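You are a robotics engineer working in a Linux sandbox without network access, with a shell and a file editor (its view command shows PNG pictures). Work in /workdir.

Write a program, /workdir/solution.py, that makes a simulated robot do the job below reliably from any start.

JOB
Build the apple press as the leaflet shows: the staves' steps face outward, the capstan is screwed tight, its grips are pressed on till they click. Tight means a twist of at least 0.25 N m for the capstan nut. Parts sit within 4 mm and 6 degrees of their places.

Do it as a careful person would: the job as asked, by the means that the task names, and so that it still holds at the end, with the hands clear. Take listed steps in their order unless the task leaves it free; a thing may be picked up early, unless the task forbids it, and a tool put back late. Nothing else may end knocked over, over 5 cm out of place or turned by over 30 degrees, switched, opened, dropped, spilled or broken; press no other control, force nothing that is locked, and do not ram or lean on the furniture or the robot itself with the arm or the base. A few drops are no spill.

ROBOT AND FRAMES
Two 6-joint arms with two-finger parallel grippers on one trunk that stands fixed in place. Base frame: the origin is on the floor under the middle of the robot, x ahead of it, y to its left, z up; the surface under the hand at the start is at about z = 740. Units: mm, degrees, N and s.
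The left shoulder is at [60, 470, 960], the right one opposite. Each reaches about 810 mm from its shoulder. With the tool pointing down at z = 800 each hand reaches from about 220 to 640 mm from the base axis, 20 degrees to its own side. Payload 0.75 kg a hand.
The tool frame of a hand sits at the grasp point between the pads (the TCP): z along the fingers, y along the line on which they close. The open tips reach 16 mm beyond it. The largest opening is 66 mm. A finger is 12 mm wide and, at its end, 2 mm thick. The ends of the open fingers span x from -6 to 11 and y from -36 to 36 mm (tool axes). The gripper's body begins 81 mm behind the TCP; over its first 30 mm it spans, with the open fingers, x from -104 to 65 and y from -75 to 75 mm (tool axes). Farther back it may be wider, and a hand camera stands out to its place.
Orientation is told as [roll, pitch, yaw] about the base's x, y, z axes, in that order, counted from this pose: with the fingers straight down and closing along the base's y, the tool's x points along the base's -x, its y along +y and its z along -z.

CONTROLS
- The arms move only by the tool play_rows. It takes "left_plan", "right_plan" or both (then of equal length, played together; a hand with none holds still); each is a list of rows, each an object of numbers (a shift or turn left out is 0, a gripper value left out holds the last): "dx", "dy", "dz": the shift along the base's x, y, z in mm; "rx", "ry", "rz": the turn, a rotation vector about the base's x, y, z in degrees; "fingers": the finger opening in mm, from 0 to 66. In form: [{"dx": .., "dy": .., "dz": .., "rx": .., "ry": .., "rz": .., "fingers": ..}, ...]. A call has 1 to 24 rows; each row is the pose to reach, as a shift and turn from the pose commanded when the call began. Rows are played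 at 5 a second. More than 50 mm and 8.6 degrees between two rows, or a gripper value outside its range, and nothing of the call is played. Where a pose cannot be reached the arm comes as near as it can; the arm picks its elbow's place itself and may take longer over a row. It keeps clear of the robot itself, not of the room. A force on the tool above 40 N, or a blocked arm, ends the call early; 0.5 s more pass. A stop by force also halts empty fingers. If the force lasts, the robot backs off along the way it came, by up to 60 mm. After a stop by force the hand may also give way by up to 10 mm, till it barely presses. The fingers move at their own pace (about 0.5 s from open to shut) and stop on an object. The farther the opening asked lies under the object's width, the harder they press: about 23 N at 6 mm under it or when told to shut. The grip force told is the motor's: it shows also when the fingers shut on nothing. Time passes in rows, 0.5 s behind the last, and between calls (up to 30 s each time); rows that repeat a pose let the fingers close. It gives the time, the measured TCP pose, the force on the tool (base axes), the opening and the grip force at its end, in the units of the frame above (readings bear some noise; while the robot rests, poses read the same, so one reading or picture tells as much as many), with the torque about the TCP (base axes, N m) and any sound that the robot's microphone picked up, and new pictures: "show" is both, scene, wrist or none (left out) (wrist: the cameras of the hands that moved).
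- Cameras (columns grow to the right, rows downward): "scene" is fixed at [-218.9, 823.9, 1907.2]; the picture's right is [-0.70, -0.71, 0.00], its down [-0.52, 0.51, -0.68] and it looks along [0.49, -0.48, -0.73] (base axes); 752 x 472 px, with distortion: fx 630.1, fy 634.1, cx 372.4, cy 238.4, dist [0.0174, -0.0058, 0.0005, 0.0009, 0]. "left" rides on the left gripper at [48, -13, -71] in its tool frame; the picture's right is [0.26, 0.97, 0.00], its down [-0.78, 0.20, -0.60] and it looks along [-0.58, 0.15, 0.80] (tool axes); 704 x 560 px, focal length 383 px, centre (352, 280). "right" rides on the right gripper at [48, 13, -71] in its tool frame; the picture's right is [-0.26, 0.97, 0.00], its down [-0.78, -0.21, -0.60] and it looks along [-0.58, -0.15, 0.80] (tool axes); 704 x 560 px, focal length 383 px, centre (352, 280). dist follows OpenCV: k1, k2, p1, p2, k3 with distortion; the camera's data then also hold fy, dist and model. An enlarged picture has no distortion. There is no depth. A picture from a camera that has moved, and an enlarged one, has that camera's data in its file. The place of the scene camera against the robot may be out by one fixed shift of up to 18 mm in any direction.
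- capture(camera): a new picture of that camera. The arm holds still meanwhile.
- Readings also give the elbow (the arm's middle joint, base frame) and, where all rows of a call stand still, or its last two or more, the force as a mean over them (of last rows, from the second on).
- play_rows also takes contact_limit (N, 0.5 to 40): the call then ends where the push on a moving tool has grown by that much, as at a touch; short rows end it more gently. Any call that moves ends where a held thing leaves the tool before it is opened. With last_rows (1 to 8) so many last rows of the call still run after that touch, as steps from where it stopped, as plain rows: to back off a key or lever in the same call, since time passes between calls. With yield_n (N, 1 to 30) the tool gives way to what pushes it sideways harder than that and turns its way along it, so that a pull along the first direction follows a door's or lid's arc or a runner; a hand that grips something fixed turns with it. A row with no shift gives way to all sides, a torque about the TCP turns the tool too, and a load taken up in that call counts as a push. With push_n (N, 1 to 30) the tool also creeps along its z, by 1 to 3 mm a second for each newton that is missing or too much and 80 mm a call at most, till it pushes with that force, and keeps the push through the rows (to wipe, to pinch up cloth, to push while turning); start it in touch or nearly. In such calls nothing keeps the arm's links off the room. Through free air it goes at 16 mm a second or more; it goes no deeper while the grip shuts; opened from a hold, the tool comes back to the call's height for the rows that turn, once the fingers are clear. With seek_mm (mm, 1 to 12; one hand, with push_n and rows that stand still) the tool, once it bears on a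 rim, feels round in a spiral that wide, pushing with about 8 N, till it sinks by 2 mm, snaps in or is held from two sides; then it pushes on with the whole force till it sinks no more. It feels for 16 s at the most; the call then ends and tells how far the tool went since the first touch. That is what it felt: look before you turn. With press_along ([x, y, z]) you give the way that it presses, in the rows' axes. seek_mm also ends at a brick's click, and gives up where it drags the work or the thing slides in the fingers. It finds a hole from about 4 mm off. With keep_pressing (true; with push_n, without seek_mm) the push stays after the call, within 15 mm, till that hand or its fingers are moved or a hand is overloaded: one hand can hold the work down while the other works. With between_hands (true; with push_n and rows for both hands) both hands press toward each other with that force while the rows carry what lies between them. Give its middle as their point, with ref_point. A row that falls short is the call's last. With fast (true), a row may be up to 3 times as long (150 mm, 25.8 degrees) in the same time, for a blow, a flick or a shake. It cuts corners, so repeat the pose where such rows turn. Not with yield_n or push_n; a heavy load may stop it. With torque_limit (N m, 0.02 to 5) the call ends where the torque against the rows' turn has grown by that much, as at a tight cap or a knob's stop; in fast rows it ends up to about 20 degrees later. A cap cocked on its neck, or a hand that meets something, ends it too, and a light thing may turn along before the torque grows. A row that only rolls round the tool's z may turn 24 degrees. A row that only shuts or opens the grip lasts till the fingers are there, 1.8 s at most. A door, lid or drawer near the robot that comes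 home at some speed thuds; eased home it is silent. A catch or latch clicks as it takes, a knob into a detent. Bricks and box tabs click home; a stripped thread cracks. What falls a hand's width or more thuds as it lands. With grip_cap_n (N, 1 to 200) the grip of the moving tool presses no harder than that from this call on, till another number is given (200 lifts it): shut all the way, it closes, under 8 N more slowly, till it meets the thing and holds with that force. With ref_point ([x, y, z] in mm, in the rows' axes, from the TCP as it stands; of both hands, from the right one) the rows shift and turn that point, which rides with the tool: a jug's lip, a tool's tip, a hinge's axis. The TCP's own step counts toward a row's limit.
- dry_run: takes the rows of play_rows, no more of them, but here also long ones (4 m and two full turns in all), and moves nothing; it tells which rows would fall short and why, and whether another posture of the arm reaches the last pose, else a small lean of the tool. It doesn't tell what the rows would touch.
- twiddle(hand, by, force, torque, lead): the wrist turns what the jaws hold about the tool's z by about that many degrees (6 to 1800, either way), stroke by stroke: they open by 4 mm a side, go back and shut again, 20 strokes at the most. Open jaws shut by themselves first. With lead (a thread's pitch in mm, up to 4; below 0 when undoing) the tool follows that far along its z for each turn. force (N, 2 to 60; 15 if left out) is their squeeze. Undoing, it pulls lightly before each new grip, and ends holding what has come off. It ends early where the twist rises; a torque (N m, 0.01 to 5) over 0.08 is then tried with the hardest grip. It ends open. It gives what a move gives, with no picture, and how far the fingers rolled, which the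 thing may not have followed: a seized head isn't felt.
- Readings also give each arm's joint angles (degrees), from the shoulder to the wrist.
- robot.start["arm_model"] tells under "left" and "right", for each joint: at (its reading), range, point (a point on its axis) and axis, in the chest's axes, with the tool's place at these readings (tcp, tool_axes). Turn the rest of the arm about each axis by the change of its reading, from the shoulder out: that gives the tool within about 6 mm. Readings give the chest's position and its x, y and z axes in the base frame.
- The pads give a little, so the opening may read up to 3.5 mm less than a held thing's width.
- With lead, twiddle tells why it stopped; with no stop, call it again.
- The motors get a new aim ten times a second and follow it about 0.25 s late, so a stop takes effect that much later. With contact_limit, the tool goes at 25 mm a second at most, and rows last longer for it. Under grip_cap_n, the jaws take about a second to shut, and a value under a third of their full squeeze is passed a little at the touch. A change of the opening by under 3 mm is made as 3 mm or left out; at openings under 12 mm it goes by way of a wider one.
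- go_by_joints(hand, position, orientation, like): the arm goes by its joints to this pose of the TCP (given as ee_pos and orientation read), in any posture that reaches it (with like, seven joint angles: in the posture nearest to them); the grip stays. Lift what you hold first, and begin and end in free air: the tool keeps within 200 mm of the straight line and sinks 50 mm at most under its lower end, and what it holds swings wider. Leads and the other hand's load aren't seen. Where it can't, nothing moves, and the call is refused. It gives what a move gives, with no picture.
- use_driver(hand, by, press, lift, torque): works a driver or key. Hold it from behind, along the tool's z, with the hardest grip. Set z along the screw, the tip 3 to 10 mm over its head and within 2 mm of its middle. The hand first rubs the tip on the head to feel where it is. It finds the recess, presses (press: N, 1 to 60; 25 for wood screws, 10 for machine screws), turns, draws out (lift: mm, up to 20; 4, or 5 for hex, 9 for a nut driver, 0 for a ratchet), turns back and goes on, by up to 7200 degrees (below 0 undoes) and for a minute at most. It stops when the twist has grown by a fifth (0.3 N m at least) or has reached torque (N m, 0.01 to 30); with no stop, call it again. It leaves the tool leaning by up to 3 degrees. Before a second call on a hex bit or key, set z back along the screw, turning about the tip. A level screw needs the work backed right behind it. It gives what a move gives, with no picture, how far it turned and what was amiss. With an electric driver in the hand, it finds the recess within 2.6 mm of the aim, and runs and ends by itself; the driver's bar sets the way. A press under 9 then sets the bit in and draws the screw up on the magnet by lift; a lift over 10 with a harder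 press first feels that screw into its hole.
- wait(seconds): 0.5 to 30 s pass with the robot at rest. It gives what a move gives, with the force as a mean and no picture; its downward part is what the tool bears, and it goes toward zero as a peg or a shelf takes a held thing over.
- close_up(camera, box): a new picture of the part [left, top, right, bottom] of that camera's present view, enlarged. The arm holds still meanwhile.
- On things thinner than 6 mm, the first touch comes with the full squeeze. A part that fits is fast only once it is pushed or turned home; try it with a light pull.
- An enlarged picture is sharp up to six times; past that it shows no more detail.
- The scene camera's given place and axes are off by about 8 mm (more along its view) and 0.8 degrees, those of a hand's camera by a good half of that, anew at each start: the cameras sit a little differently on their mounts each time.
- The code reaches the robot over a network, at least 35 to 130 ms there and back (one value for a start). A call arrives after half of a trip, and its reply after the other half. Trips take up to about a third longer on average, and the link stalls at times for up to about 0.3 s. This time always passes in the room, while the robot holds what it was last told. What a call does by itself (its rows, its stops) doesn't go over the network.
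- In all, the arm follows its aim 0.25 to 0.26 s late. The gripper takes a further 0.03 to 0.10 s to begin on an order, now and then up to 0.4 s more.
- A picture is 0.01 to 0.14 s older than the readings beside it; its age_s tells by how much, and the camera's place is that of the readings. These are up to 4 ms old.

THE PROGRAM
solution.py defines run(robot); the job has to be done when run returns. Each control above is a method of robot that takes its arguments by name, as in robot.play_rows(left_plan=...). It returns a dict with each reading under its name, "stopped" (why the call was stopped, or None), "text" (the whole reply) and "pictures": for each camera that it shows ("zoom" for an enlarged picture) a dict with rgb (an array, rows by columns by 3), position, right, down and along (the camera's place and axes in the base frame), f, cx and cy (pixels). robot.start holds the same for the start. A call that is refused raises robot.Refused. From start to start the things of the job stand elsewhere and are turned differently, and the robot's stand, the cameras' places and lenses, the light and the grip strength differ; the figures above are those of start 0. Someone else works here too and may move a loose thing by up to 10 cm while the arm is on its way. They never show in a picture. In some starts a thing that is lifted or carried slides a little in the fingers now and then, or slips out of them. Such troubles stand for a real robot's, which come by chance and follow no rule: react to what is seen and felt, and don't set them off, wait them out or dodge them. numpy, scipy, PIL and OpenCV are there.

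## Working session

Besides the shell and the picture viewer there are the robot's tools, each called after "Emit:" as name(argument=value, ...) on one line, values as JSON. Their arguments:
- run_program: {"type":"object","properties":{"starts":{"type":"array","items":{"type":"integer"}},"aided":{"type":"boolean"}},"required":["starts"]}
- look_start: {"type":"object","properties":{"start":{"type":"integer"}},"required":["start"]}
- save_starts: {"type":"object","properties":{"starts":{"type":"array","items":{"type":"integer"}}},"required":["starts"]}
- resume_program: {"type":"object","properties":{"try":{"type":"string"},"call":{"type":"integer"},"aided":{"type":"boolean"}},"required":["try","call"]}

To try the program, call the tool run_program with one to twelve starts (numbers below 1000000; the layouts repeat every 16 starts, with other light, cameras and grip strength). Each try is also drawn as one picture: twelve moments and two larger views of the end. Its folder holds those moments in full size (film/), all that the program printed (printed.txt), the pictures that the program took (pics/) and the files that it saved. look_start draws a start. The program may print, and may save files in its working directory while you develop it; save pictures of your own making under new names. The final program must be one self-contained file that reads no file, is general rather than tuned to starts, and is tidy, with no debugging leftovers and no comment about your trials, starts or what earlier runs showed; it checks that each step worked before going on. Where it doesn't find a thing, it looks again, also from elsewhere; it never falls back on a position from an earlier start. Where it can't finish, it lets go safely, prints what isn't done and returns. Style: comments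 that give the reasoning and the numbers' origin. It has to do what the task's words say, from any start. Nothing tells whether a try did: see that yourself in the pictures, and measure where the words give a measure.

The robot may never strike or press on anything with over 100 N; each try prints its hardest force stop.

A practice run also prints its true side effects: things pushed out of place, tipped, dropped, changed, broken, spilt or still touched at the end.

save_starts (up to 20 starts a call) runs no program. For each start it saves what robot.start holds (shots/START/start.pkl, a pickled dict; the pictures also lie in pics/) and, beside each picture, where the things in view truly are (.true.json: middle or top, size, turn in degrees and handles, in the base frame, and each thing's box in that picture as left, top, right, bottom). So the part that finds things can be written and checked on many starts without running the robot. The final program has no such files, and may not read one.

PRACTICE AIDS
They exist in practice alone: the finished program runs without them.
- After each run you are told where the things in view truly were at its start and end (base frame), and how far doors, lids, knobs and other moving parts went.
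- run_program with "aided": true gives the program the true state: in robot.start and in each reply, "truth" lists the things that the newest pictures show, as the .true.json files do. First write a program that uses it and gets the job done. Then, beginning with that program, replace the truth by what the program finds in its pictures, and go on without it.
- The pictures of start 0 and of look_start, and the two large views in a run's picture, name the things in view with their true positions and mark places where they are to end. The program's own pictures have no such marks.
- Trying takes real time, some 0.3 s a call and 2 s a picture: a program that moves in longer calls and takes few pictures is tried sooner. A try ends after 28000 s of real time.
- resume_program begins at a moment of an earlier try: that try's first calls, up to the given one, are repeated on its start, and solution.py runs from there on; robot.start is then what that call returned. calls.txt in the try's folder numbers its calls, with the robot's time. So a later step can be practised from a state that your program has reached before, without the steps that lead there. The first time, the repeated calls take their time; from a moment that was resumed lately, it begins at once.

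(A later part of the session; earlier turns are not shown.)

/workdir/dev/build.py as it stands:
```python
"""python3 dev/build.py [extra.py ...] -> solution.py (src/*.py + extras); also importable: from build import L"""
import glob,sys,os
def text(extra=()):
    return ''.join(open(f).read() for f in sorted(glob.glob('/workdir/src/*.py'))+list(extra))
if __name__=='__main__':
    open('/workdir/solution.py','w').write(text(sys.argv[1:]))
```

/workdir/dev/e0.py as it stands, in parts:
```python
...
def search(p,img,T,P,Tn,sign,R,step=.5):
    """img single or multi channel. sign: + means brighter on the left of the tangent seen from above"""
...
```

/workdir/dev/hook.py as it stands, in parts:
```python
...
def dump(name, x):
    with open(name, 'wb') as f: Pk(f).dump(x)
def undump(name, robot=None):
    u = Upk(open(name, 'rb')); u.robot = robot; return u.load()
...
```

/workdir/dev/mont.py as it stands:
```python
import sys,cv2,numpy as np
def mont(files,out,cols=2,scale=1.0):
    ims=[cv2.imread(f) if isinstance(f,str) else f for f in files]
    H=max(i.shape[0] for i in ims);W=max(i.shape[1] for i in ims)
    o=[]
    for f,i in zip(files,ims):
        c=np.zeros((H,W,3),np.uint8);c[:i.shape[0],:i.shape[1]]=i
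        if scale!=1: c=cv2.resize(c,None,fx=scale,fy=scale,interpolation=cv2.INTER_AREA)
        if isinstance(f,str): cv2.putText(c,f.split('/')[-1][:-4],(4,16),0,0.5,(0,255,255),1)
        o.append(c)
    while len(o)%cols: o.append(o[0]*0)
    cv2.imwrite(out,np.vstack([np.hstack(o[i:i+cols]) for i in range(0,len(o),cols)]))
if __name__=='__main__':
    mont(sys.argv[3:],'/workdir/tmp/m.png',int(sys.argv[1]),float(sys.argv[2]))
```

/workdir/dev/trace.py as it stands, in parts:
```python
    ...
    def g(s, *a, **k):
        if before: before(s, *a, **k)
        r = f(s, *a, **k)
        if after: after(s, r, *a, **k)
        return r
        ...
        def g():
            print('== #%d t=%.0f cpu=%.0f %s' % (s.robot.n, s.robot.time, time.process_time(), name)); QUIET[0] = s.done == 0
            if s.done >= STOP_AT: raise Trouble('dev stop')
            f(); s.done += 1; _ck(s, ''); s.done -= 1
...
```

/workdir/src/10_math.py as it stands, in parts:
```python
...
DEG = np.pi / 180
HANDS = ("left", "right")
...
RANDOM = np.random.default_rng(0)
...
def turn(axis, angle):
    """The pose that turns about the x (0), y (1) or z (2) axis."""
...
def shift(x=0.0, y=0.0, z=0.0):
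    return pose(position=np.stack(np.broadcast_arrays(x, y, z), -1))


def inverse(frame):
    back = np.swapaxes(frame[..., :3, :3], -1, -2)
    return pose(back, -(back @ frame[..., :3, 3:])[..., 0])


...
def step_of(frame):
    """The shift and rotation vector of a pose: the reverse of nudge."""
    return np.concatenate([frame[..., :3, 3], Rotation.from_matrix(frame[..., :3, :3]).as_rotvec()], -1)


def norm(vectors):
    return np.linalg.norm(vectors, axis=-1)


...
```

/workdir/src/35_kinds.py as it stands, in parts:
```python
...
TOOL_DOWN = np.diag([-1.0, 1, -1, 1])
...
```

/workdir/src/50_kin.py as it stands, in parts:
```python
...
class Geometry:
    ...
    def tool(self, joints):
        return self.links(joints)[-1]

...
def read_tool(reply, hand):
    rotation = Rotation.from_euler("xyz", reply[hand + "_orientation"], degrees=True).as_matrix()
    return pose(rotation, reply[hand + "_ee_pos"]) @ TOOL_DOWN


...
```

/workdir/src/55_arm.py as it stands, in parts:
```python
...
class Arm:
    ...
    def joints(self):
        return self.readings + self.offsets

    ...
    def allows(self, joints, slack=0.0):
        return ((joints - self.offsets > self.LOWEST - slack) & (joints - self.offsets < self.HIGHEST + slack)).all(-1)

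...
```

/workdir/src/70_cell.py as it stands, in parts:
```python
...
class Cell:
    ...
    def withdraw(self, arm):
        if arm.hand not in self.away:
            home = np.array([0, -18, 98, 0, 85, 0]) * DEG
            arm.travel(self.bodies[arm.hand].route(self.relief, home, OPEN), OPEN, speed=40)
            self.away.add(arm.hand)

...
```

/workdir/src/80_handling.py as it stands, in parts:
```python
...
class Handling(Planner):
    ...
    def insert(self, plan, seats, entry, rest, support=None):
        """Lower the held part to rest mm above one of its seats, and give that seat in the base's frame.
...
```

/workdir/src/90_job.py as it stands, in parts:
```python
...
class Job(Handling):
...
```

View /workdir/runs/031_start0/film.png

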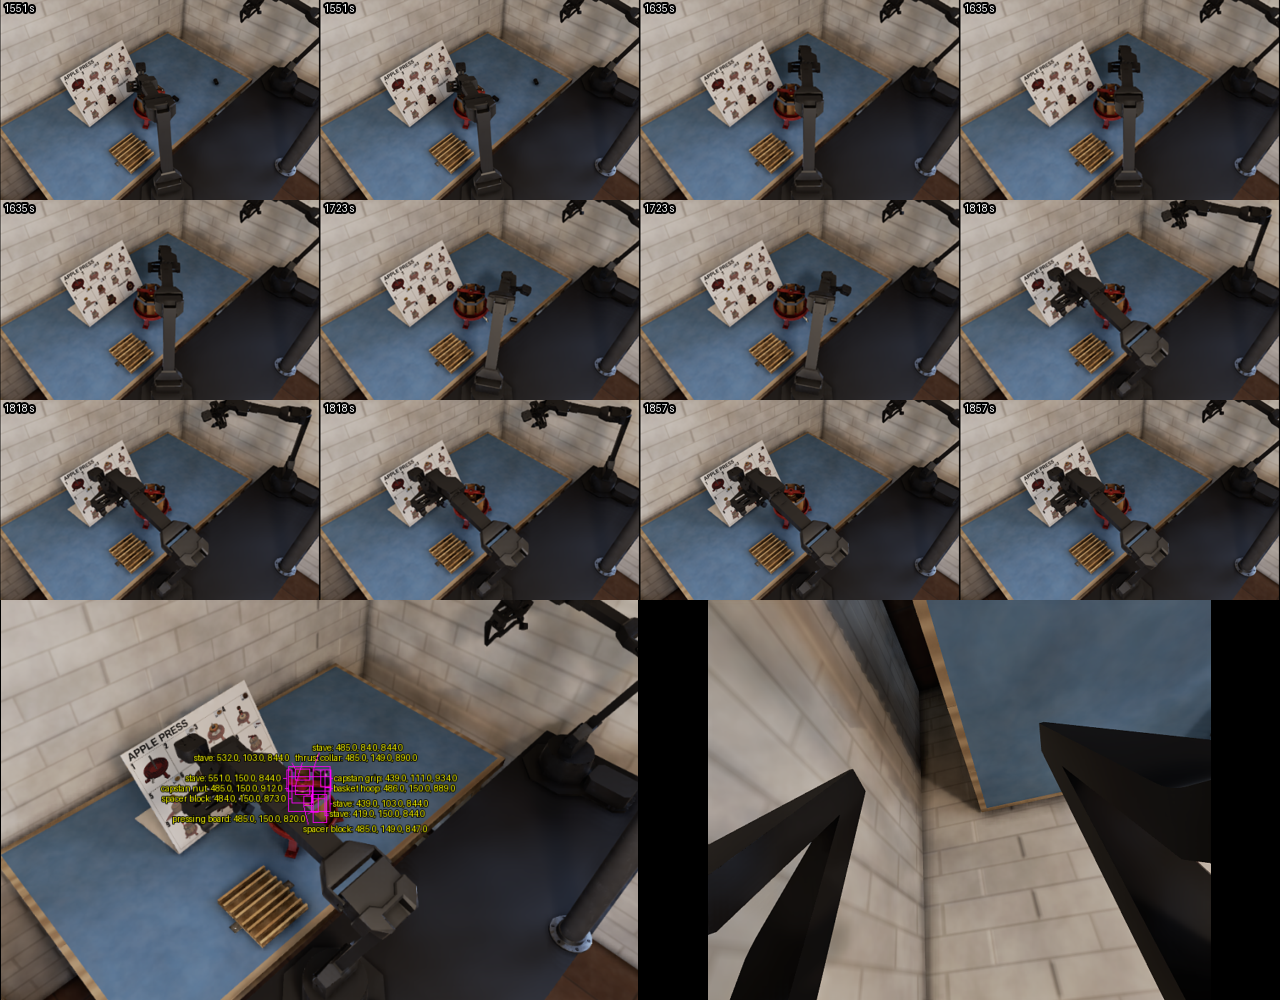

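```bash
cd /workdir; cat dev/lib.py; cat > tmp/a.py <<'E'
import sys; sys.path.insert(0,'/workdir/dev')
from lib import *
L=undump('/workdir/runs/031_start0/log.pkl')
for e in L:
    if e['n']>=718 or 679<=e['n']<=686:
        r=e['r']; kw=e['kw']
        h=[k for k in kw if k.endswith('plan')]
        print(e['n'],e['name'],h, len(kw[h[0]]) if h else '', r.get('left_ee_pos'),r.get('left_joint angles'),r.get('right_ee_pos'),r.get('right_joint angles'), r.get('stopped'))
print(L[-1]['r']['text'])
E
python3 tmp/a.py
```

```text
import sys,glob,pickle,time
sys.path.insert(0,'/workdir/dev')
for _f in sorted(glob.glob('/workdir/src/*.py')): exec(compile(open(_f).read(),_f,'exec'))
from mont import mont
np.set_printoptions(precision=2,suppress=True,linewidth=200)
def canvas(p,s=1,gamma=.7):
    im=(255*(p.rgb[...,::-1]/255.)**gamma).astype(np.uint8)
    return cv2.resize(im,None,fx=s,fy=s,interpolation=cv2.INTER_CUBIC)
def dots(im,uv,col,s=1,r=.9):
    for u,v in (uv+.5)*s-.5:
        if abs(u)<5000 and abs(v)<5000: cv2.circle(im,(int(u*16),int(v*16)),int(r*16),col,-1,cv2.LINE_AA,4)
    return im
def overlay(p,shape,T,im=None,s=1,lit=False,col=None,r=1.1):
    if im is None: im=canvas(p,s)
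    o=Outline(p,shape,T,lit)
    if len(o.points):
        uv=o.project(T)[1];g,w,_,px=o.match(T,.6);ok=(w>.2)&(abs(g)<1.5*np.hypot(.5*px,.15))
        dots(im,uv[ok],col or (0,255,0),s,r);dots(im,uv[~ok],col or (255,0,255),s,r)
    return im
def label(im,t): cv2.putText(im,t,(4,18),0,.55,(0,255,255),1,cv2.LINE_AA);return im
def crop(im,uv,pad=25,size=470):
    lo=uv.min(0)-pad;hi=uv.max(0)+pad;c=(lo+hi)/2;h=max(hi-lo)/2;k=size/(2*h)
    return cv2.warpAffine(im,np.array([[k,0,size/2-k*c[0]],[0,k,size/2-k*c[1]]]),(size,size),flags=cv2.INTER_CUBIC)
class FakeRobot:
    def __init__(s,n): s.start=pickle.load(open(f'/workdir/shots/{n%16}/start.pkl','rb'))
def unpack(shots): return [(h,{**d,'rgb':cv2.imdecode(d['rgb'],1)},*r) for h,d,*r in shots]
def load(run,cls=None):
    D=pickle.load(open(f'/workdir/runs/{run}/data.pkl','rb'));c=(cls or Cell)(FakeRobot(int(run.split('start')[1])))
    c.calibration.values=D['cal'];c.shots=unpack(D['shots']);return c,D
U=np.array([1,1,1,DEG,DEG,DEG])

exec(compile(open('/workdir/dev/hook.py').read(),'hook','exec'))
def ck(path):
    if not path.endswith('.pkl'): path=sorted(glob.glob(f'/workdir/runs/{path}*/ck_*.pkl'))[-1]
    return restore(None,path) if 0 else _ck(path)
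def _ck(path):
    c=undump(path);c.bodies={h:Body(a) for h,a in c.arms.items()}
    if hasattr(c,'remap'): c.remap()
    return c
def show(ims,cols=2,scale=1.0): mont(ims,'/workdir/tmp/m.png',cols,scale)
679 capture []  None None None None None
680 play_rows ['right_plan'] 9 [371.5, 471.0, 1126.1] [-1.2, -18.1, 0.0, 97.5, 1.6, 85.2, -0.4] [297.4, 52.4, 781.2] [69.3, 45.7, 0.0, 76.6, -16.9, 40.4, -128.3] None
681 play_rows ['right_plan'] 5 [371.5, 471.0, 1126.1] [-1.2, -18.1, 0.0, 97.5, 1.6, 85.2, -0.4] [296.3, 50.8, 779.8] [69.3, 45.7, 0.0, 76.6, -16.6, 40.8, -128.4] None
682 play_rows ['right_plan'] 5 [371.5, 471.0, 1126.1] [-1.2, -18.1, 0.0, 97.5, 1.6, 85.2, -0.4] [295.5, 49.5, 779.0] [69.2, 45.7, 0.0, 76.7, -16.0, 41.1, -129.0] None
683 play_rows ['right_plan'] 5 [371.5, 471.0, 1126.2] [-1.2, -18.1, 0.0, 97.5, 1.6, 85.2, -0.4] [295.4, 49.3, 778.7] [69.2, 45.7, 0.0, 76.7, -15.9, 41.1, -129.0] None
684 play_rows ['right_plan'] 5 [371.5, 470.9, 1126.2] [-1.2, -18.1, 0.0, 97.5, 1.6, 85.2, -0.4] [295.3, 49.1, 778.5] [69.2, 45.7, 0.0, 76.7, -15.9, 41.1, -129.0] None
685 play_rows ['right_plan'] 17 [371.5, 470.9, 1126.2] [-1.2, -18.1, 0.0, 97.5, 1.6, 85.2, -0.4] [295.3, 49.2, 778.3] [69.2, 45.7, 0.0, 76.7, -15.9, 41.1, -129.0] None
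686 play_rows ['right_plan'] 4 [371.5, 470.9, 1126.2] [-1.2, -18.1, 0.0, 97.5, 1.6, 85.2, -0.4] [289.9, 39.0, 775.0] [69.0, 45.7, 0.0, 76.7, -13.4, 44.3, -131.0] None
718 play_rows ['left_plan'] 9 [536.3, 199.3, 983.6] [9.8, 30.5, 0.0, 91.5, 87.4, 68.6, -119.9] [369.8, -471.6, 1129.9] [-4.2, -21.2, 0.0, 100.5, 6.2, 81.0, -6.1] None
719 capture []  None None None None None
720 play_rows ['left_plan'] 24 [494.6, 171.2, 993.6] [26.3, 23.8, 0.0, 73.5, 23.7, 69.2, -29.4] [369.7, -471.6, 1129.9] [-4.2, -21.2, 0.0, 100.5, 6.2, 81.0, -6.1] None
721 play_rows ['left_plan'] 11 [532.8, 184.5, 998.6] [30.7, 25.8, 0.0, 67.6, 1.2, 66.5, 1.7] [369.7, -471.6, 1129.9] [-4.2, -21.2, 0.0, 100.5, 6.2, 81.0, -6.1] None
722 play_rows ['left_plan'] 9 [533.0, 185.3, 978.5] [30.8, 26.1, 0.0, 71.0, 0.9, 62.8, 1.7] [369.7, -471.6, 1129.9] [-4.2, -21.2, 0.0, 100.5, 6.2, 81.0, -6.1] None
723 play_rows ['left_plan'] 9 [534.0, 183.5, 974.0] [31.0, 26.3, 0.0, 71.6, 0.6, 61.4, 2.4] [369.7, -471.6, 1129.9] [-4.2, -21.2, 0.0, 100.5, 6.2, 81.0, -6.1] None
724 play_rows ['left_plan'] 6 [533.7, 183.4, 974.1] [31.0, 26.3, 0.0, 71.6, 0.7, 61.5, 2.4] [369.7, -471.6, 1129.9] [-4.2, -21.2, 0.0, 100.5, 6.2, 81.0, -6.1] None
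725 play_rows ['left_plan'] 6 [533.1, 183.4, 973.7] [31.0, 26.3, 0.0, 71.7, 0.8, 61.6, 2.5] [369.7, -471.6, 1129.9] [-4.2, -21.2, 0.0, 100.5, 6.2, 81.0, -6.1] None
726 play_rows ['left_plan'] 6 [532.8, 183.5, 973.5] [31.0, 26.3, 0.0, 71.7, 0.8, 61.6, 2.5] [369.7, -471.6, 1129.9] [-4.2, -21.2, 0.0, 100.5, 6.2, 81.0, -6.1] None
727 play_rows ['left_plan'] 6 [530.9, 183.4, 972.8] [31.0, 26.1, 0.0, 72.0, 1.0, 61.8, 2.5] [369.7, -471.6, 1129.9] [-4.2, -21.2, 0.0, 100.5, 6.2, 81.0, -6.1] None
728 play_rows ['left_plan'] 6 [530.9, 184.0, 972.2] [31.0, 26.1, 0.0, 72.1, 0.9, 61.8, 2.6] [369.7, -471.6, 1129.9] [-4.2, -21.2, 0.0, 100.5, 6.2, 81.0, -6.1] None
729 play_rows ['left_plan'] 9 [530.6, 184.5, 1001.9] [30.9, 25.3, 0.0, 67.8, 1.1, 66.7, 2.6] [369.7, -471.6, 1129.9] [-4.2, -21.2, 0.0, 100.5, 6.2, 81.0, -6.1] None
730 play_rows ['left_plan'] 24 [372.0, 469.9, 1125.5] [-1.1, -18.0, 0.0, 97.5, 1.8, 85.2, -0.5] [369.7, -471.6, 1129.9] [-4.2, -21.2, 0.0, 100.5, 6.2, 81.0, -6.1] None
731 play_rows ['left_plan'] 4 [371.0, 470.5, 1125.3] [-1.2, -18.1, 0.0, 97.7, 1.8, 85.2, -0.5] [369.7, -471.6, 1129.9] [-4.2, -21.2, 0.0, 100.5, 6.2, 81.0, -6.1] None
732 play_rows ['right_plan'] 24 [370.5, 470.7, 1125.9] [-1.2, -18.1, 0.0, 97.6, 1.8, 85.4, -0.5] [511.9, -349.8, 1084.6] [23.2, 3.3, 0.0, 87.6, -22.2, 63.7, -43.4] None
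733 play_rows ['right_plan'] 24 [370.6, 470.7, 1126.4] [-1.2, -18.1, 0.0, 97.5, 1.8, 85.5, -0.5] [435.2, 76.1, 976.9] [67.3, 41.5, 0.0, 63.7, -67.7, 47.5, -89.4] None
734 play_rows ['right_plan'] 8 [370.6, 470.7, 1126.4] [-1.3, -18.1, 0.0, 97.4, 1.8, 85.5, -0.5] [421.1, 92.9, 970.9] [69.0, 43.0, 0.0, 62.8, -69.3, 46.7, -91.6] None
735 play_rows ['right_plan'] 9 [370.6, 470.7, 1126.6] [-1.3, -18.1, 0.0, 97.4, 1.8, 85.5, -0.5] [422.0, 93.7, 944.4] [69.0, 45.2, 0.0, 63.8, -72.2, 45.7, -87.1] None
736 play_rows ['right_plan'] 5 [370.7, 470.7, 1126.7] [-1.3, -18.1, 0.0, 97.4, 1.8, 85.5, -0.5] [421.6, 93.1, 943.0] [69.1, 45.2, 0.0, 64.0, -72.2, 45.8, -87.0] None
737 play_rows ['right_plan'] 5 [370.7, 470.7, 1126.8] [-1.3, -18.1, 0.0, 97.4, 1.8, 85.5, -0.5] [421.9, 92.9, 942.9] [69.0, 45.2, 0.0, 64.0, -72.2, 45.8, -87.3] None
738 play_rows ['right_plan'] 5 [370.7, 470.7, 1126.8] [-1.3, -18.1, 0.0, 97.3, 1.8, 85.5, -0.5] [421.8, 92.7, 942.6] [69.0, 45.2, 0.0, 64.2, -72.5, 45.8, -86.8] None
739 play_rows ['right_plan'] 5 [370.7, 470.7, 1126.9] [-1.3, -18.1, 0.0, 97.3, 1.8, 85.5, -0.5] [421.3, 92.5, 941.6] [69.1, 45.2, 0.0, 64.4, -72.6, 45.8, -86.8] None
740 play_rows ['right_plan'] 11 [370.7, 470.8, 1126.9] [-1.3, -18.1, 0.0, 97.3, 1.8, 85.6, -0.5] [421.9, 92.8, 935.2] [69.0, 45.8, 0.0, 64.4, -73.1, 45.5, -85.7] None
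741 play_rows ['right_plan'] 5 [370.7, 470.8, 1126.9] [-1.3, -18.1, 0.0, 97.3, 1.8, 85.6, -0.5] [421.6, 92.6, 935.2] [69.1, 45.8, 0.0, 64.5, -73.3, 45.7, -85.5] None
742 play_rows ['right_plan'] 5 [370.7, 470.8, 1126.9] [-1.3, -18.1, 0.0, 97.3, 1.8, 85.6, -0.5] [421.2, 92.4, 934.2] [69.1, 45.8, 0.0, 64.6, -73.2, 45.6, -85.6] None
743 play_rows ['right_plan'] 5 [370.7, 470.8, 1126.9] [-1.3, -18.1, 0.0, 97.3, 1.8, 85.6, -0.5] [414.3, 84.9, 922.4] [69.3, 45.5, 0.0, 65.2, -67.9, 47.0, -89.6] None
744 play_rows ['right_plan'] 3 [370.7, 470.8, 1126.9] [-1.3, -18.1, 0.0, 97.3, 1.8, 85.6, -0.5] [409.0, 76.4, 910.6] [69.3, 45.3, 0.0, 65.7, -63.2, 48.5, -93.3] None
745 play_rows ['right_plan'] 24 [370.7, 470.8, 1126.9] [-1.3, -18.1, 0.0, 97.3, 1.8, 85.6, -0.5] [497.3, -197.5, 1048.8] [43.1, 15.7, 0.0, 79.1, -33.3, 66.0, -62.3] None
746 play_rows ['right_plan'] 24 [370.7, 470.8, 1126.9] [-1.3, -18.1, 0.0, 97.3, 1.8, 85.6, -0.5] [369.6, -470.3, 1128.4] [-4.0, -21.1, 0.0, 100.6, 6.1, 81.0, -6.3] None
747 play_rows ['right_plan'] 4 [370.7, 470.8, 1126.9] [-1.3, -18.1, 0.0, 97.3, 1.8, 85.6, -0.5] [369.6, -471.5, 1128.5] [-4.5, -21.1, 0.0, 100.7, 6.6, 81.0, -6.3] None
time: 1856.8
left_ee_pos: [370.7, 470.8, 1126.9]
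left_orientation: [-1.7, -15.2, 1.0]
left_contact_force: [-0.1, 0.1, -0.7]
left_ft_torque: [0.04, -0.01, 0.01]
left_finger_gap: 65.9
left_grasp_force: 0.0
left_joint angles: [-1.3, -18.1, 0.0, 97.3, 1.8, 85.6, -0.5]
left_elbow: [24.2, 469.0, 1264.0]
right_ee_pos: [369.6, -471.5, 1128.5]
right_orientation: [4.7, -20.0, 1.0]
right_contact_force: [-4.7, 0.2, -7.4]
right_ft_torque: [0.05, -0.24, 0.01]
right_finger_gap: 65.9
right_grasp_force: 0.0
right_joint angles: [-4.5, -21.1, 0.0, 100.7, 6.6, 81.0, -6.3]
right_elbow: [7.9, -466.0, 1261.1]
right joints allow a turn about the tool's z of: [180.0, -160.0]
chest position: [0.1, -0.0, 960.1]
chest axes: [[1.0, 0.0, 0.0], [0.0, 1.0, 0.0], [0.0, 0.0, 1.0]]
stops so far: 1, the hardest at 40 N
```

```bash
cd /workdir; cat > tmp/a.py <<'E'
import sys; sys.path.insert(0,'/workdir/dev')
from lib import *
L=undump('/workdir/runs/031_start0/log.pkl')
for e in L:
    if e['n'] in (681,736,743):
        print(e['kw']); print(e['r']['text'])
E
python3 tmp/a.py; cat src/50_kin.py
cat > dev/body.py <<'E'

def run(robot):
    c = Job(robot)
    for hand, sg in (('right', 1), ('left', -1)):
        arm = c.arms[hand]; g = arm.geometry
        T0 = read_tool(robot.start, hand)
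        for k in range(26):
            while True:
                q = RANDOM.uniform(arm.LOWEST, arm.HIGHEST); q[3] *= 0.6; q[5] *= .8
                z = g.tool(q)[2, 3]
                if 760 < z < 1150: break
            qs = np.repeat(q[None], 24, 0); qs[:, 0] = sg * (52 + 1.5 * np.arange(24)) * DEG
            rows = []
            for T in g.tool(qs):
                ch = np.r_[T[:3, 3] - T0[:3, 3], step_of(T @ inverse(T0))[3:] / DEG]
                rows.append(dict(zip(("dx", "dy", "dz", "rx", "ry", "rz"), ch.tolist())))
            try: r = robot.dry_run(**{hand + '_plan': rows}); t = r['text']
            except robot.Refused as e: t = str(e)
            print(hand, (q / DEG).round().tolist(), 'r %.0f z %.0f' % (norm((g.tool(q)[:3, 3] - g.shoulder)[:2]), z), '|', t[:330].replace('\n', ' / '))
E
python3 dev/build.py dev/body.py
```

```text
{'right_plan': [{'dx': -2.205243185899633, 'dy': -3.5475020471789946, 'dz': -2.338404174668085, 'rx': -1.133312514779998, 'ry': 0.8884500247603935, 'rz': -0.015382262083481996}, {'dx': -2.932582149926077, 'dy': -5.027570723949523, 'dz': -15.327394971480771, 'rx': -1.4365172939609758, 'ry': 0.46012608963531704, 'rz': 0.13754490252916673}, {'dx': -2.9325821499261906, 'dy': -5.0275707239495375, 'dz': -15.327394971480771, 'rx': -1.4365172939609752, 'ry': 0.46012608963531704, 'rz': 0.13754490252916673}, {'dx': -2.9325821499261906, 'dy': -5.0275707239495375, 'dz': -15.327394971480771, 'rx': -1.4365172939609752, 'ry': 0.46012608963531704, 'rz': 0.13754490252916673}, {'dx': -0.052201455300632915, 'dy': -0.13936897879489862, 'dz': -0.1424332086778577, 'rx': -0.023489518191871422, 'ry': 0.008798134595839457, 'rz': 6.8116534174508926e-15}]}
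time: 1688.2
left_ee_pos: [371.5, 471.0, 1126.1]
left_orientation: [-1.5, -15.4, 1.0]
left_contact_force: [0.4, 0.5, 0.6]
left_ft_torque: [0.05, 0.0, -0.01]
left_finger_gap: 65.9
left_grasp_force: 0.0
left_joint angles: [-1.2, -18.1, 0.0, 97.5, 1.6, 85.2, -0.4]
left_elbow: [23.9, 469.1, 1264.0]
right_ee_pos: [296.3, 50.8, 779.8]
right_orientation: [-3.5, 20.6, -152.0]
right_contact_force: [2.1, 3.2, 2.8]
right_ft_torque: [0.06, 0.1, 0.07]
right_finger_gap: 24.1
right_grasp_force: 22.7
right_joint angles: [69.3, 45.7, 0.0, 76.6, -16.6, 40.8, -128.4]
right_elbow: [150.1, -229.9, 1127.1]
right hand out of reach, approached as far as the arm can: row 2 (row 2: the arm would meet the robot's body; short by 13.0 mm and 1.0 degrees)
right joints allow a turn about the tool's z of: [300.0, -40.0]
chest position: [0.1, -0.0, 960.1]
chest axes: [[1.0, 0.0, 0.0], [0.0, 1.0, 0.0], [0.0, 0.0, 1.0]]
stops so far: 1, the hardest at 40 N
{'right_plan': [{'dx': -4.136945541137379, 'dy': -7.126306393253515, 'dz': -8.18690958369723, 'rx': -2.0795046690847863, 'ry': 3.0827958120994348, 'rz': -1.1076510642936883}, {'dx': 1.4594292770406128, 'dy': 1.1728588778766067, 'dz': -12.580980870034182, 'rx': -0.7445118074913099, 'ry': 0.2766708866063868, 'rz': 0.08041247415787979}, {'dx': 1.459429277040499, 'dy': 1.1728588778766067, 'dz': -12.58098087003441, 'rx': -0.7445118074913121, 'ry': 0.27667088660638517, 'rz': 0.08041247415787683}, {'dx': 1.459429277040499, 'dy': 1.1728588778765925, 'dz': -12.58098087003441, 'rx': -0.7445118074913116, 'ry': 0.27667088660638517, 'rz': 0.08041247415787683}, {'dx': -1.1368683772161603e-13, 'dy': 2.842170943040401e-14, 'dz': -1.1368683772161603e-13, 'rx': -1.8362200657475647e-14, 'ry': -1.2530279341071305e-14, 'rz': 3.3231532402059733e-15}]}
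time: 1829.6
left_ee_pos: [370.7, 470.7, 1126.7]
left_orientation: [-1.7, -15.3, 1.0]
left_contact_force: [-1.4, -0.4, -0.6]
left_ft_torque: [0.0, -0.17, 0.05]
left_finger_gap: 65.9
left_grasp_force: 0.2
left_joint angles: [-1.3, -18.1, 0.0, 97.4, 1.8, 85.5, -0.5]
left_elbow: [23.0, 469.1, 1264.1]
right_ee_pos: [421.6, 93.1, 943.0]
right_orientation: [-1.7, 64.1, -162.2]
right_contact_force: [3.9, 6.1, -0.5]
right_ft_torque: [0.15, 0.13, 0.22]
right_finger_gap: 41.1
right_grasp_force: 0.1
right_joint angles: [69.1, 45.2, 0.0, 64.0, -72.2, 45.8, -87.0]
right_elbow: [151.1, -232.1, 1129.1]
right joints allow a turn about the tool's z of: [260.0, -80.0]
chest position: [0.1, -0.0, 960.1]
chest axes: [[1.0, 0.0, 0.0], [0.0, 1.0, 0.0], [0.0, 0.0, 1.0]]
stops so far: 1, the hardest at 40 N
{'right_plan': [{'dx': -6.248856357650254, 'dy': -9.212671933175272, 'dz': -0.6384345110981258, 'rx': -1.7369176286030739, 'ry': 3.015950159414248, 'rz': -1.3377417150062698, 'fingers': 0.0}, {'dx': -6.248856357650141, 'dy': -9.212671933175201, 'dz': -0.6384345110978984, 'rx': -1.7369176286030727, 'ry': 3.015950159414248, 'rz': -1.3377417150062714, 'fingers': 0.0}, {'dx': -6.248856357650311, 'dy': -9.212671933175244, 'dz': -0.6384345110981258, 'rx': -1.7369176286030719, 'ry': 3.015950159414248, 'rz': -1.3377417150062714, 'fingers': 0.0}, {'dx': -6.248856357650254, 'dy': -9.212671933175244, 'dz': -0.6384345110978984, 'rx': -1.7369176286030727, 'ry': 3.015950159414248, 'rz': -1.3377417150062714, 'fingers': 0.0}, {'dx': -6.248856357650197, 'dy': -9.212671933175216, 'dz': -0.6384345110978984, 'rx': -1.7369176286030719, 'ry': 3.015950159414248, 'rz': -1.3377417150062714, 'fingers': 0.0}]}
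time: 1842.2
left_ee_pos: [370.7, 470.8, 1126.9]
left_orientation: [-1.7, -15.3, 1.0]
left_contact_force: [-0.7, 0.3, -0.5]
left_mean force: [-0.63, -0.02, -0.61]
left_ft_torque: [0.01, -0.06, 0.02]
left_finger_gap: 65.9
left_grasp_force: 0.1
left_joint angles: [-1.3, -18.1, 0.0, 97.3, 1.8, 85.6, -0.5]
left_elbow: [23.0, 469.1, 1264.1]
right_ee_pos: [414.3, 84.9, 922.4]
right_orientation: [1.3, 60.1, -160.6]
right_contact_force: [6.5, 17.8, -4.3]
right_mean force: [6.37, 17.25, -4.85]
right_ft_torque: [0.11, -0.03, 0.27]
right_finger_gap: 0.0
right_grasp_force: 14.4
right_joint angles: [69.3, 45.5, 0.0, 65.2, -67.9, 47.0, -89.6]
right_elbow: [150.0, -230.9, 1128.1]
right joints allow a turn about the tool's z of: [260.0, -80.0]
chest position: [0.1, -0.0, 960.1]
chest axes: [[1.0, 0.0, 0.0], [0.0, 1.0, 0.0], [0.0, 0.0, 1.0]]
stops so far: 1, the hardest at 40 N


# ---------------------------------------------------------------- arm geometry

class Geometry:
    """One arm: waist, shoulder, elbow, then a ball wrist of roll, pitch and spin."""

    ELBOW_SET = np.arctan2(60, 300)  # the upper arm runs 300 mm up and 60 mm forward

    def __init__(self, start, hand):
        model = start["arm_model"][hand]
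        points = np.array(model["point"])
        self.shoulder = np.round(start["chest position"]) + points[1]
        self.upper, self.fore = np.hypot(300, 60), round(norm(points[5] - points[3]))
        self.hand = norm(points[5] - model["tcp"])
        self.mount = camera_mount(hand)

    def links(self, joints):
        """Frames at the shoulder, elbow and wrist (before and after its pitch), and the tool's."""
        waist, lift, bend, roll, pitch, spin = np.moveaxis(np.asarray(joints), -1, 0)
        shoulder = shift(*self.shoulder) @ turn(2, waist) @ turn(1, lift + self.ELBOW_SET)
        elbow = shoulder @ shift(z=self.upper) @ turn(1, bend - self.ELBOW_SET)
        wrist = elbow @ shift(z=self.fore) @ turn(2, roll)
        palm = wrist @ turn(1, pitch)
        return shoulder, elbow, wrist, palm, palm @ turn(2, spin) @ shift(z=self.hand)

    def tool(self, joints):
        return self.links(joints)[-1]

    def joints(self, tool):
        """Elbow up and wrist bent forward. Out of reach, the elbow comes out straight."""
        x, y, z = np.moveaxis(tool[..., :3, 3] - tool[..., :3, 2] * self.hand - self.shoulder, -1, 0)
        cosine = (x * x + y * y + z * z - self.upper ** 2 - self.fore ** 2) / (2 * self.upper * self.fore)
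        bend, waist = np.arccos(np.clip(cosine, -1, 1)), np.arctan2(y, x)
        lift = np.arctan2(np.hypot(x, y), z) - np.arctan2(self.fore * np.sin(bend), self.upper + self.fore * np.cos(bend))
        rest = inverse(turn(2, waist) @ turn(1, lift + bend)) @ tool
        return np.stack([waist, lift - self.ELBOW_SET, bend + self.ELBOW_SET, np.arctan2(rest[..., 1, 2], rest[..., 0, 2]),
                         np.arccos(np.clip(rest[..., 2, 2], -1, 1)), np.arctan2(rest[..., 2, 1], -rest[..., 2, 0])], -1)

    def jacobian(self, joints):
        shoulder, elbow, wrist, palm, tool = self.links(joints)
        axes = np.array([UP, shoulder[:3, 1], elbow[:3, 1], wrist[:3, 2], palm[:3, 1], tool[:3, 2]])
        points = np.array([link[:3, 3] for link in (shoulder, shoulder, elbow, wrist, wrist, wrist)])
        return np.r_[np.cross(axes, tool[:3, 3] - points).T, axes.T]


def read_tool(reply, hand):
    rotation = Rotation.from_euler("xyz", reply[hand + "_orientation"], degrees=True).as_matrix()
    return pose(rotation, reply[hand + "_ee_pos"]) @ TOOL_DOWN


def read_camera(data):
    rotation = Rotation.from_matrix(np.c_[data["right"], data["down"], data["along"]])
    return pose(rotation.as_matrix(), data["position"])


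class Calibration:
    """Where the arms, their cameras and the press base truly are.

    Each joint reads wrong by a constant of a few degrees, and each camera sits a few
    millimetres off its stated place. Views of the base from many postures give both.
    """

    def __init__(self, geometry, base_guess):
        self.geometry, self.views = geometry, []
        # Per hand six joint offsets and the camera's shift and turn; then the base's place and yaw.
        self.guess = np.r_[np.zeros(24), base_guess, 0]
        self.doubt = np.r_[np.tile(np.r_[np.array([1.5, 0.8, 0.8, 2.5, 2.2, 2.5]) * DEG, [3.0] * 3, [0.3 * DEG] * 3], 2), 25, 25, 3, 8 * DEG]
        self.values, self.covariance = self.guess.copy(), np.diag(self.doubt ** 2)

    def expect(self, spot):
        self.guess[24:26] = self.values[24:26] = spot[:2]

    def count(self, hand):
        return sum(view[0] == hand for view in self.views)

    def forget(self, hand):
        self.views = [view for view in self.views if view[0] != hand]
        self.solve()

    def offsets(self, hand, values=None):
        return (self.values if values is None else values)[12 * HANDS.index(hand):][:6]

    def mount(self, hand, values=None):
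        return self.geometry[hand].mount @ nudge((self.values if values is None else values)[12 * HANDS.index(hand):][6:12])

    def base(self, values=None):
        values = self.values if values is None else values
        return shift(*values[24:27]) @ turn(2, values[27])

    def read_joints(self, hand, data):
        """The joint readings at which a picture was taken."""
        return self.geometry[hand].joints(read_camera(data) @ inverse(self.geometry[hand].mount))

    def camera(self, hand, readings, values=None):
        return self.geometry[hand].tool(readings + self.offsets(hand, values)) @ self.mount(hand, values)

    def base_doubt(self, hand, readings):
        """How far the base may seem to lie from its place in a picture, as a covariance."""
        def seen(values):
            return inverse(self.camera(hand, readings, values)) @ self.base(values)

        back = inverse(seen(self.values))
        slopes = np.stack([step_of(back @ seen(self.values + 1e-4 * row)) / 1e-4 for row in np.eye(28)], -1)
        return slopes @ self.covariance @ np.swapaxes(slopes, -1, -2) + spread(0.4, 0.4, 0.4, 0.1, 0.1, 0.1)

    def add(self, hand, readings, base_in_camera, covariance):
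        """Take in a view and throw out the one that then fits worst, if it fits badly; says whether all were kept."""
        whiten = np.linalg.inv(np.linalg.cholesky(covariance + spread(0.15, 0.15, 0.15, 0.04, 0.04, 0.04)))
        self.views.append((hand, readings, base_in_camera, whiten))
        self.solve()
        misfits = norm(self.misfits(self.values))
        if misfits.max() < 7:
            return True
        del self.views[misfits.argmax()]
        self.solve()
        return False

    def misfits(self, values):
        """Per view, how far the base seems off its place, in standard deviations."""
        result = np.zeros((len(self.views), 6))
        for hand in HANDS:
            own = [k for k, view in enumerate(self.views) if view[0] == hand]
            if own:
                readings, seen, whiten = (np.array([self.views[k][item] for k in own]) for item in (1, 2, 3))
                steps = step_of(inverse(self.camera(hand, readings, values) @ seen) @ self.base(values))
                result[own] = (whiten @ steps[..., None])[..., 0]
        return result

    def solve(self):
        solution = least_squares(lambda values: np.r_[self.misfits(values).ravel(), (values - self.guess) / self.doubt],
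                                 self.values, x_scale=self.doubt, method="lm")
        self.values, self.covariance = solution.x, np.linalg.inv(solution.jac.T @ solution.jac)
```

Emit:
run_program(starts=[0], aided=true)

```text
start 0: the program ran to its end; ended at 7 s after 52 calls; force stops 0; side effects: none; picture: runs/032_start0/film.png
truly, at the start (base frame, mm): strainer plate middle [299.0, 220.0, 747.0], turned 135.0 degrees; pressing board middle [392.0, -161.0, 754.0], turned -76.0 degrees; spacer block middle [314.0, 22.0, 753.0], turned 87.0 degrees; spacer block middle [560.0, -266.0, 753.0], turned 31.0 degrees; thrust collar middle [512.0, -105.0, 744.0], turned 137.0 degrees; stave middle [296.0, 440.0, 798.0], turned -90.0 degrees; stave middle [296.0, 360.0, 798.0], turned -90.0 degrees; stave middle [342.0, 440.0, 798.0], turned -90.0 degrees; stave middle [342.0, 360.0, 798.0], turned -90.0 degrees; stave middle [388.0, 440.0, 798.0], turned -90.0 degrees; stave middle [388.0, 360.0, 798.0], turned -90.0 degrees; stave middle [434.0, 440.0, 798.0], turned -90.0 degrees; stave middle [434.0, 360.0, 798.0], turned -90.0 degrees; basket hoop middle [533.0, 467.0, 748.0], turned -173.0 degrees; capstan nut middle [591.0, 20.0, 757.0], turned -89.0 degrees; capstan grip middle [379.0, -309.0, 753.0], turned 144.0 degrees
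truly, at the end (base frame, mm): strainer plate middle [299.0, 220.0, 747.0], turned 135.0 degrees; pressing board middle [392.0, -161.0, 754.0], turned -76.0 degrees; spacer block middle [314.0, 22.0, 753.0], turned 87.0 degrees; spacer block middle [560.0, -266.0, 753.0], turned 31.0 degrees; thrust collar middle [512.0, -105.0, 744.0], turned 137.0 degrees; stave middle [296.0, 440.0, 798.0], turned -90.0 degrees; stave middle [296.0, 360.0, 798.0], turned -90.0 degrees; stave middle [342.0, 440.0, 798.0], turned -90.0 degrees; stave middle [342.0, 360.0, 798.0], turned -90.0 degrees; stave middle [388.0, 440.0, 798.0], turned -90.0 degrees; stave middle [388.0, 360.0, 798.0], turned -90.0 degrees; stave middle [434.0, 440.0, 798.0], turned -90.0 degrees; stave middle [434.0, 360.0, 798.0], turned -90.0 degrees; basket hoop middle [533.0, 467.0, 748.0], turned -173.0 degrees; capstan nut middle [591.0, 20.0, 757.0], turned -89.0 degrees; capstan grip middle [379.0, -309.0, 753.0], turned 144.0 degrees
r posture of the arm reaches the last pose)
left [43.0, 23.0, 115.0, 4.0, 60.0, -57.0] r 311 z 802 | left hand would fall short: row 9, 10, 11, 12, 13, 14, 15, 16, 17, 18, 19, 20, 21, 22, 23, 24 (row 9: the arm would meet the robot's body; short by 3.0 mm and 1.0 degrees; no clear posture reaches the last pose from here)
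left [-60.0, 34.0, 111.0, -60.0, 111.0, 46.0] r 317 z 934 | every row is in reach
left [1.0, 47.0, 57.0, -84.0, 69.0, -83.0] r 643 z 1008 | left hand would fall short: row 5, 6, 7, 8, 9, 10, 11, 12, 13, 14, 15, 16, 17, 18, 19, 20, 21, 22, 23, 24 (row 5: the arm would meet the other arm; short by 19.0 mm and 2.0 degrees; another posture of the arm reaches the last pose)
left [-31.0, 22.0, 92.0, -29.0, 78.0, 47.0] r 421 z 921 | every row is in reach
left [13.0, 1.0, 103.0, 18.0, 48.0, -53.0] r 455 z 1014 | every row is in reach
left [10.0, 26.0, 101.0, -23.0, 71.0, 131.0] r 380 z 846 | left hand would fall short: row 7, 8, 9, 10, 11, 12, 13, 14, 15, 16, 17, 18, 19, 20, 21, 22, 23, 24 (row 7: the arm would meet the robot's body; short by 6.0 mm and 194.0 degrees; no clear posture reaches the last pose from here)
left [-16.0, 50.0, 42.0, 74.0, 108.0, -64.0] r 536 z 1045 | left hand would fall short: row 5, 6, 7, 8, 9, 10, 11, 12, 13, 14, 15, 16, 17, 18, 19, 20, 21, 22, 23, 24 (row 5: the arm would meet the other arm; short by 11.0 mm and 1.0 degrees; another posture of the arm reaches the last pose)
left [23.0, 15.0, 126.0, 30.0, 39.0, 117.0] r 342 z 810 | left hand would fall short: row 1, 2, 3, 4, 5, 6, 7, 8, 9, 10, 11, 12, 13, 14, 15, 16, 17, 18, 19, 20, 21, 22, 23, 24 (row 1: joint 6 at its end (1 is at the shoulder); short by 78.0 mm and 48.0 degrees; no clear posture reaches the last pose from here)
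left [-13.0, 43.0, 89.0, -63.0, 44.0, 20.0] r 550 z 796 | left hand would fall short: row 8, 9, 10, 11, 12, 13, 14, 15, 16, 17, 18, 19, 20, 21, 22, 23, 24 (row 8: the arm would meet the robot's body; short by 9.0 mm and 1.0 degrees; no clear posture reaches the last pose from here)
left [48.0, 12.0, 145.0, 55.0, 97.0, -65.0] r 203 z 943 | every row is in reach
left [81.0, -6.0, 90.0, 19.0, 86.0, -95.0] r 365 z 1111 | every row is in reach
left [-48.0, 38.0, 97.0, 79.0, 59.0, -25.0] r 524 z 852 | left hand would fall short: row 22, 23, 24 (row 22: the arm would meet the robot's body; short by 16.0 mm and 2.0 degrees; no clear posture reaches the last pose from here; it does with the tool turned by [5.0, 14.0, 3.0] degrees about the base axes)
```

```bash
cd /workdir; python3 - <<'E'
import re
for l in open('runs/032_start0/printed.txt'):
    a,b=l.split('|')
    m=re.search(r'\(row (\d+): ([^;]*)',b)
    print(a, (52+1.5*(int(m[1])-1), m[2]) if m else b.strip()[:40])
E
```

```text
right [23.0, 38.0, 94.0, 86.0, 96.0, -134.0] r 475 z 962  (82.0, 'joint 5 at its end (1 is at the shoulder)')
right [25.0, 1.0, 145.0, 95.0, 83.0, 40.0] r 329 z 1000  every row is in reach
right [-3.0, 55.0, 138.0, -28.0, 71.0, -48.0] r 97 z 763  (52.0, "the arm would meet the robot's body")
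right [-92.0, 49.0, 121.0, -52.0, 102.0, -119.0] r 244 z 835  (52.0, 'joint 6 at its end (1 is at the shoulder)')
right [-66.0, 61.0, 74.0, -78.0, 77.0, 115.0] r 543 z 783  (74.5, "the arm would meet the robot's body")
right [99.0, 9.0, 118.0, -1.0, 67.0, 77.0] r 298 z 872  every row is in reach
right [94.0, 64.0, 35.0, 72.0, 112.0, 123.0] r 539 z 951  (52.0, 'the arm is stretched')
right [-101.0, 38.0, 102.0, -93.0, 86.0, -130.0] r 486 z 925  (52.0, 'joint 6 at its end (1 is at the shoulder)')
right [57.0, 15.0, 137.0, -86.0, 98.0, -116.0] r 319 z 988  (52.0, 'joint 6 at its end (1 is at the shoulder)')
right [-34.0, 6.0, 141.0, 12.0, 40.0, -69.0] r 233 z 803  (52.0, "the arm would meet the robot's body")
right [68.0, 20.0, 65.0, -17.0, 96.0, 34.0] r 457 z 1055  every row is in reach
right [101.0, -0.0, 95.0, 19.0, 99.0, -95.0] r 318 z 1053  (85.0, 'joint 6 at its end (1 is at the shoulder)')
right [-21.0, 57.0, 38.0, 64.0, 56.0, 89.0] r 705 z 962  every row is in reach
right [98.0, -26.0, 130.0, -87.0, 52.0, -19.0] r 365 z 1150  every row is in reach
right [84.0, 47.0, 108.0, 91.0, 107.0, 67.0] r 413 z 902  (52.0, "the arm would meet the robot's body")
right [5.0, -30.0, 143.0, 14.0, 15.0, 73.0] r 337 z 1015  every row is in reach
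right [105.0, 23.0, 69.0, -62.0, 81.0, -82.0] r 529 z 1108  (52.0, 'the arm is stretched')
right [17.0, 24.0, 141.0, -85.0, 64.0, 66.0] r 317 z 829  (76.0, "the arm would meet the robot's body")
right [82.0, 11.0, 135.0, 53.0, 106.0, -100.0] r 219 z 975  every row is in reach
right [-94.0, -32.0, 130.0, 27.0, 64.0, -90.0] r 265 z 1034  every row is in reach
right [38.0, -6.0, 113.0, -8.0, 65.0, 78.0] r 347 z 983  every row is in reach
right [-70.0, 63.0, 123.0, -4.0, 95.0, 28.0] r 70 z 782  (52.0, "the arm would meet the robot's body")
right [34.0, 58.0, 40.0, 66.0, 52.0, -47.0] r 710 z 947  every row is in reach
right [109.0, 44.0, 87.0, -15.0, 102.0, -111.0] r 327 z 824  (65.5, "the arm would meet the robot's body")
right [46.0, 44.0, 123.0, -35.0, 94.0, -74.0] r 196 z 816  (52.0, "the arm would meet the robot's body")
right [54.0, 51.0, 49.0, 40.0, 96.0, 130.0] r 536 z 905  every row is in reach
left [76.0, 5.0, 143.0, 94.0, 64.0, 68.0] r 352 z 931  (52.0, 'joint 6 at its end (1 is at the shoulder)')
left [91.0, 11.0, 130.0, 40.0, 43.0, 72.0] r 328 z 832  (79.0, "the arm would meet the robot's body")
left [56.0, 7.0, 99.0, -74.0, 87.0, -59.0] r 426 z 1111  every row is in reach
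left [-68.0, 52.0, 96.0, -3.0, 104.0, -111.0] r 241 z 780  (52.0, "the arm would meet the robot's body")
left [48.0, 29.0, 101.0, -84.0, 39.0, 20.0] r 551 z 887  every row is in reach
left [-80.0, -7.0, 113.0, 79.0, 48.0, -70.0] r 457 z 1115  every row is in reach
left [71.0, 23.0, 86.0, -48.0, 21.0, -130.0] r 617 z 1010  (55.0, 'the arm would meet the other arm')
left [18.0, -20.0, 142.0, -78.0, 59.0, -28.0] r 322 z 1015  every row is in reach
left [77.0, 48.0, 77.0, -7.0, 96.0, 49.0] r 379 z 796  (64.0, "the arm would meet the robot's body")
left [74.0, 41.0, 110.0, 82.0, 96.0, -86.0] r 402 z 889  every row is in reach
left [-72.0, 23.0, 140.0, 43.0, 112.0, 20.0] r 165 z 959  (62.5, "the arm would meet the robot's body")
left [106.0, 50.0, 120.0, 77.0, 77.0, -39.0] r 343 z 762  (64.0, "the arm would meet the robot's body")
left [6.0, -16.0, 120.0, -65.0, 72.0, 10.0] r 353 z 1099  every row is in reach
left [38.0, 41.0, 45.0, 25.0, 55.0, 31.0] r 668 z 1020  (53.5, 'the arm would meet the other arm')
left [43.0, 23.0, 115.0, 4.0, 60.0, -57.0] r 311 z 802  (64.0, "the arm would meet the robot's body")
left [-60.0, 34.0, 111.0, -60.0, 111.0, 46.0] r 317 z 934  every row is in reach
left [1.0, 47.0, 57.0, -84.0, 69.0, -83.0] r 643 z 1008  (58.0, 'the arm would meet the other arm')
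left [-31.0, 22.0, 92.0, -29.0, 78.0, 47.0] r 421 z 921  every row is in reach
left [13.0, 1.0, 103.0, 18.0, 48.0, -53.0] r 455 z 1014  every row is in reach
left [10.0, 26.0, 101.0, -23.0, 71.0, 131.0] r 380 z 846  (61.0, "the arm would meet the robot's body")
left [-16.0, 50.0, 42.0, 74.0, 108.0, -64.0] r 536 z 1045  (58.0, 'the arm would meet the other arm')
left [23.0, 15.0, 126.0, 30.0, 39.0, 117.0] r 342 z 810  (52.0, 'joint 6 at its end (1 is at the shoulder)')
left [-13.0, 43.0, 89.0, -63.0, 44.0, 20.0] r 550 z 796  (62.5, "the arm would meet the robot's body")
left [48.0, 12.0, 145.0, 55.0, 97.0, -65.0] r 203 z 943  every row is in reach
left [81.0, -6.0, 90.0, 19.0, 86.0, -95.0] r 365 z 1111  every row is in reach
left [-48.0, 38.0, 97.0, 79.0, 59.0, -25.0] r 524 z 852  (83.5, "the arm would meet the robot's body")
```

```bash
cd /workdir; cat > dev/body.py <<'E'

def run(robot):
    import pickle
    c = Job(robot); out = []
    for hand in HANDS: c.withdraw(c.arms[hand])
    for hand, sg in (('right', 1), ('left', -1)):
        arm = c.arms[hand]; g = arm.geometry
        T0 = arm.aim
        for k in range(150):
            while True:
                T = shift(400, sg * RANDOM.uniform(-450, 200), RANDOM.choice([RANDOM.uniform(755, 800), RANDOM.uniform(755, 1100)])) @ turn(2, RANDOM.uniform(-4, 4)) @ TOOL_DOWN @ turn(1, RANDOM.uniform(-1.3, 1.3))
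                Ts = shift(-10. * np.arange(24)) @ T
                qs = g.joints(Ts)
                if arm.allows(qs[:16]).all() and abs(qs[0, 5]) < 2.7: break
            rows = []
            for T in Ts:
                ch = np.r_[T[:3, 3] - T0[:3, 3], step_of(T @ inverse(T0))[3:] / DEG]
                rows.append(dict(zip(("dx", "dy", "dz", "rx", "ry", "rz"), ch.tolist())))
            try: r = robot.dry_run(**{hand + '_plan': rows}); t = r['text']
            except robot.Refused as e: t = str(e)
            out.append((hand, qs, t))
    pickle.dump(out, open('body.pkl', 'wb'))
E
python3 dev/build.py dev/body.py; grep -n "def palm_shape" -A14 src/30_models.py; grep -n FINGERS src/30_models.py
```

```text
70:def palm_shape(hand):
71-    """The rest of a hand: the jaws' rail, the motor and wrist, the camera, and the box on its back."""
72-    lens = box(-9, 9, -9, 9, -19, -1).moved(camera_mount(hand))
73-    back = box(-23, 23, -22, 22, -13, 13).moved(shift(-81, 0, -118) @ turn(1, 25 * DEG))
74-    return (box(-20, 20, -75, 75, -102, -79) + box(-28, 28, -28, 28, -215, -102) + lens + back
75-            + box(-60, -28, -20, 20, -140, -118) + box(20, 52, -18, 18, -100, -84))
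76-
77-
78-def camera_mount(hand):
79-    """The camera's stated place: 50 mm off the tool's axis, 14.8 degrees round it, tipped in by 36.6."""
80-    return (turn(2, (-14.8 if hand == "left" else 14.8) * DEG) @ shift(50, 0, -71)
81-            @ turn(1, -36.6 * DEG) @ turn(2, 90 * DEG))
82-
83-
84-BASE, RACK = base_shape(), rack_shape()
86:FINGERS = (finger_shape(), finger_shape().mirrored())
```

Emit:
run_program(starts=[0], aided=true)

```text
start 0: the program ran to its end; ended at 54 s after 305 calls; force stops 0; side effects: none; picture: runs/033_start0/film.png
truly, at the start (base frame, mm): strainer plate middle [299.0, 220.0, 747.0], turned 135.0 degrees; pressing board middle [392.0, -161.0, 754.0], turned -76.0 degrees; spacer block middle [314.0, 22.0, 753.0], turned 87.0 degrees; spacer block middle [560.0, -266.0, 753.0], turned 31.0 degrees; thrust collar middle [512.0, -105.0, 744.0], turned 137.0 degrees; stave middle [296.0, 440.0, 798.0], turned -90.0 degrees; stave middle [296.0, 360.0, 798.0], turned -90.0 degrees; stave middle [342.0, 440.0, 798.0], turned -90.0 degrees; stave middle [342.0, 360.0, 798.0], turned -90.0 degrees; stave middle [388.0, 440.0, 798.0], turned -90.0 degrees; stave middle [388.0, 360.0, 798.0], turned -90.0 degrees; stave middle [434.0, 440.0, 798.0], turned -90.0 degrees; stave middle [434.0, 360.0, 798.0], turned -90.0 degrees; basket hoop middle [533.0, 467.0, 748.0], turned -173.0 degrees; capstan nut middle [591.0, 20.0, 757.0], turned -89.0 degrees; capstan grip middle [379.0, -309.0, 753.0], turned 144.0 degrees
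truly, at the end (base frame, mm): strainer plate middle [299.0, 220.0, 747.0], turned 135.0 degrees; pressing board middle [392.0, -161.0, 754.0], turned -76.0 degrees; spacer block middle [314.0, 22.0, 753.0], turned 87.0 degrees; spacer block middle [560.0, -266.0, 753.0], turned 31.0 degrees; thrust collar middle [512.0, -105.0, 744.0], turned 137.0 degrees; stave middle [296.0, 440.0, 798.0], turned -90.0 degrees; stave middle [296.0, 360.0, 798.0], turned -90.0 degrees; stave middle [342.0, 440.0, 798.0], turned -90.0 degrees; stave middle [342.0, 360.0, 798.0], turned -90.0 degrees; stave middle [388.0, 440.0, 798.0], turned -90.0 degrees; stave middle [388.0, 360.0, 798.0], turned -90.0 degrees; stave middle [434.0, 440.0, 798.0], turned -90.0 degrees; stave middle [434.0, 360.0, 798.0], turned -90.0 degrees; basket hoop middle [533.0, 467.0, 748.0], turned -173.0 degrees; capstan nut middle [591.0, 20.0, 757.0], turned -89.0 degrees; capstan grip middle [379.0, -309.0, 753.0], turned 144.0 degrees
```

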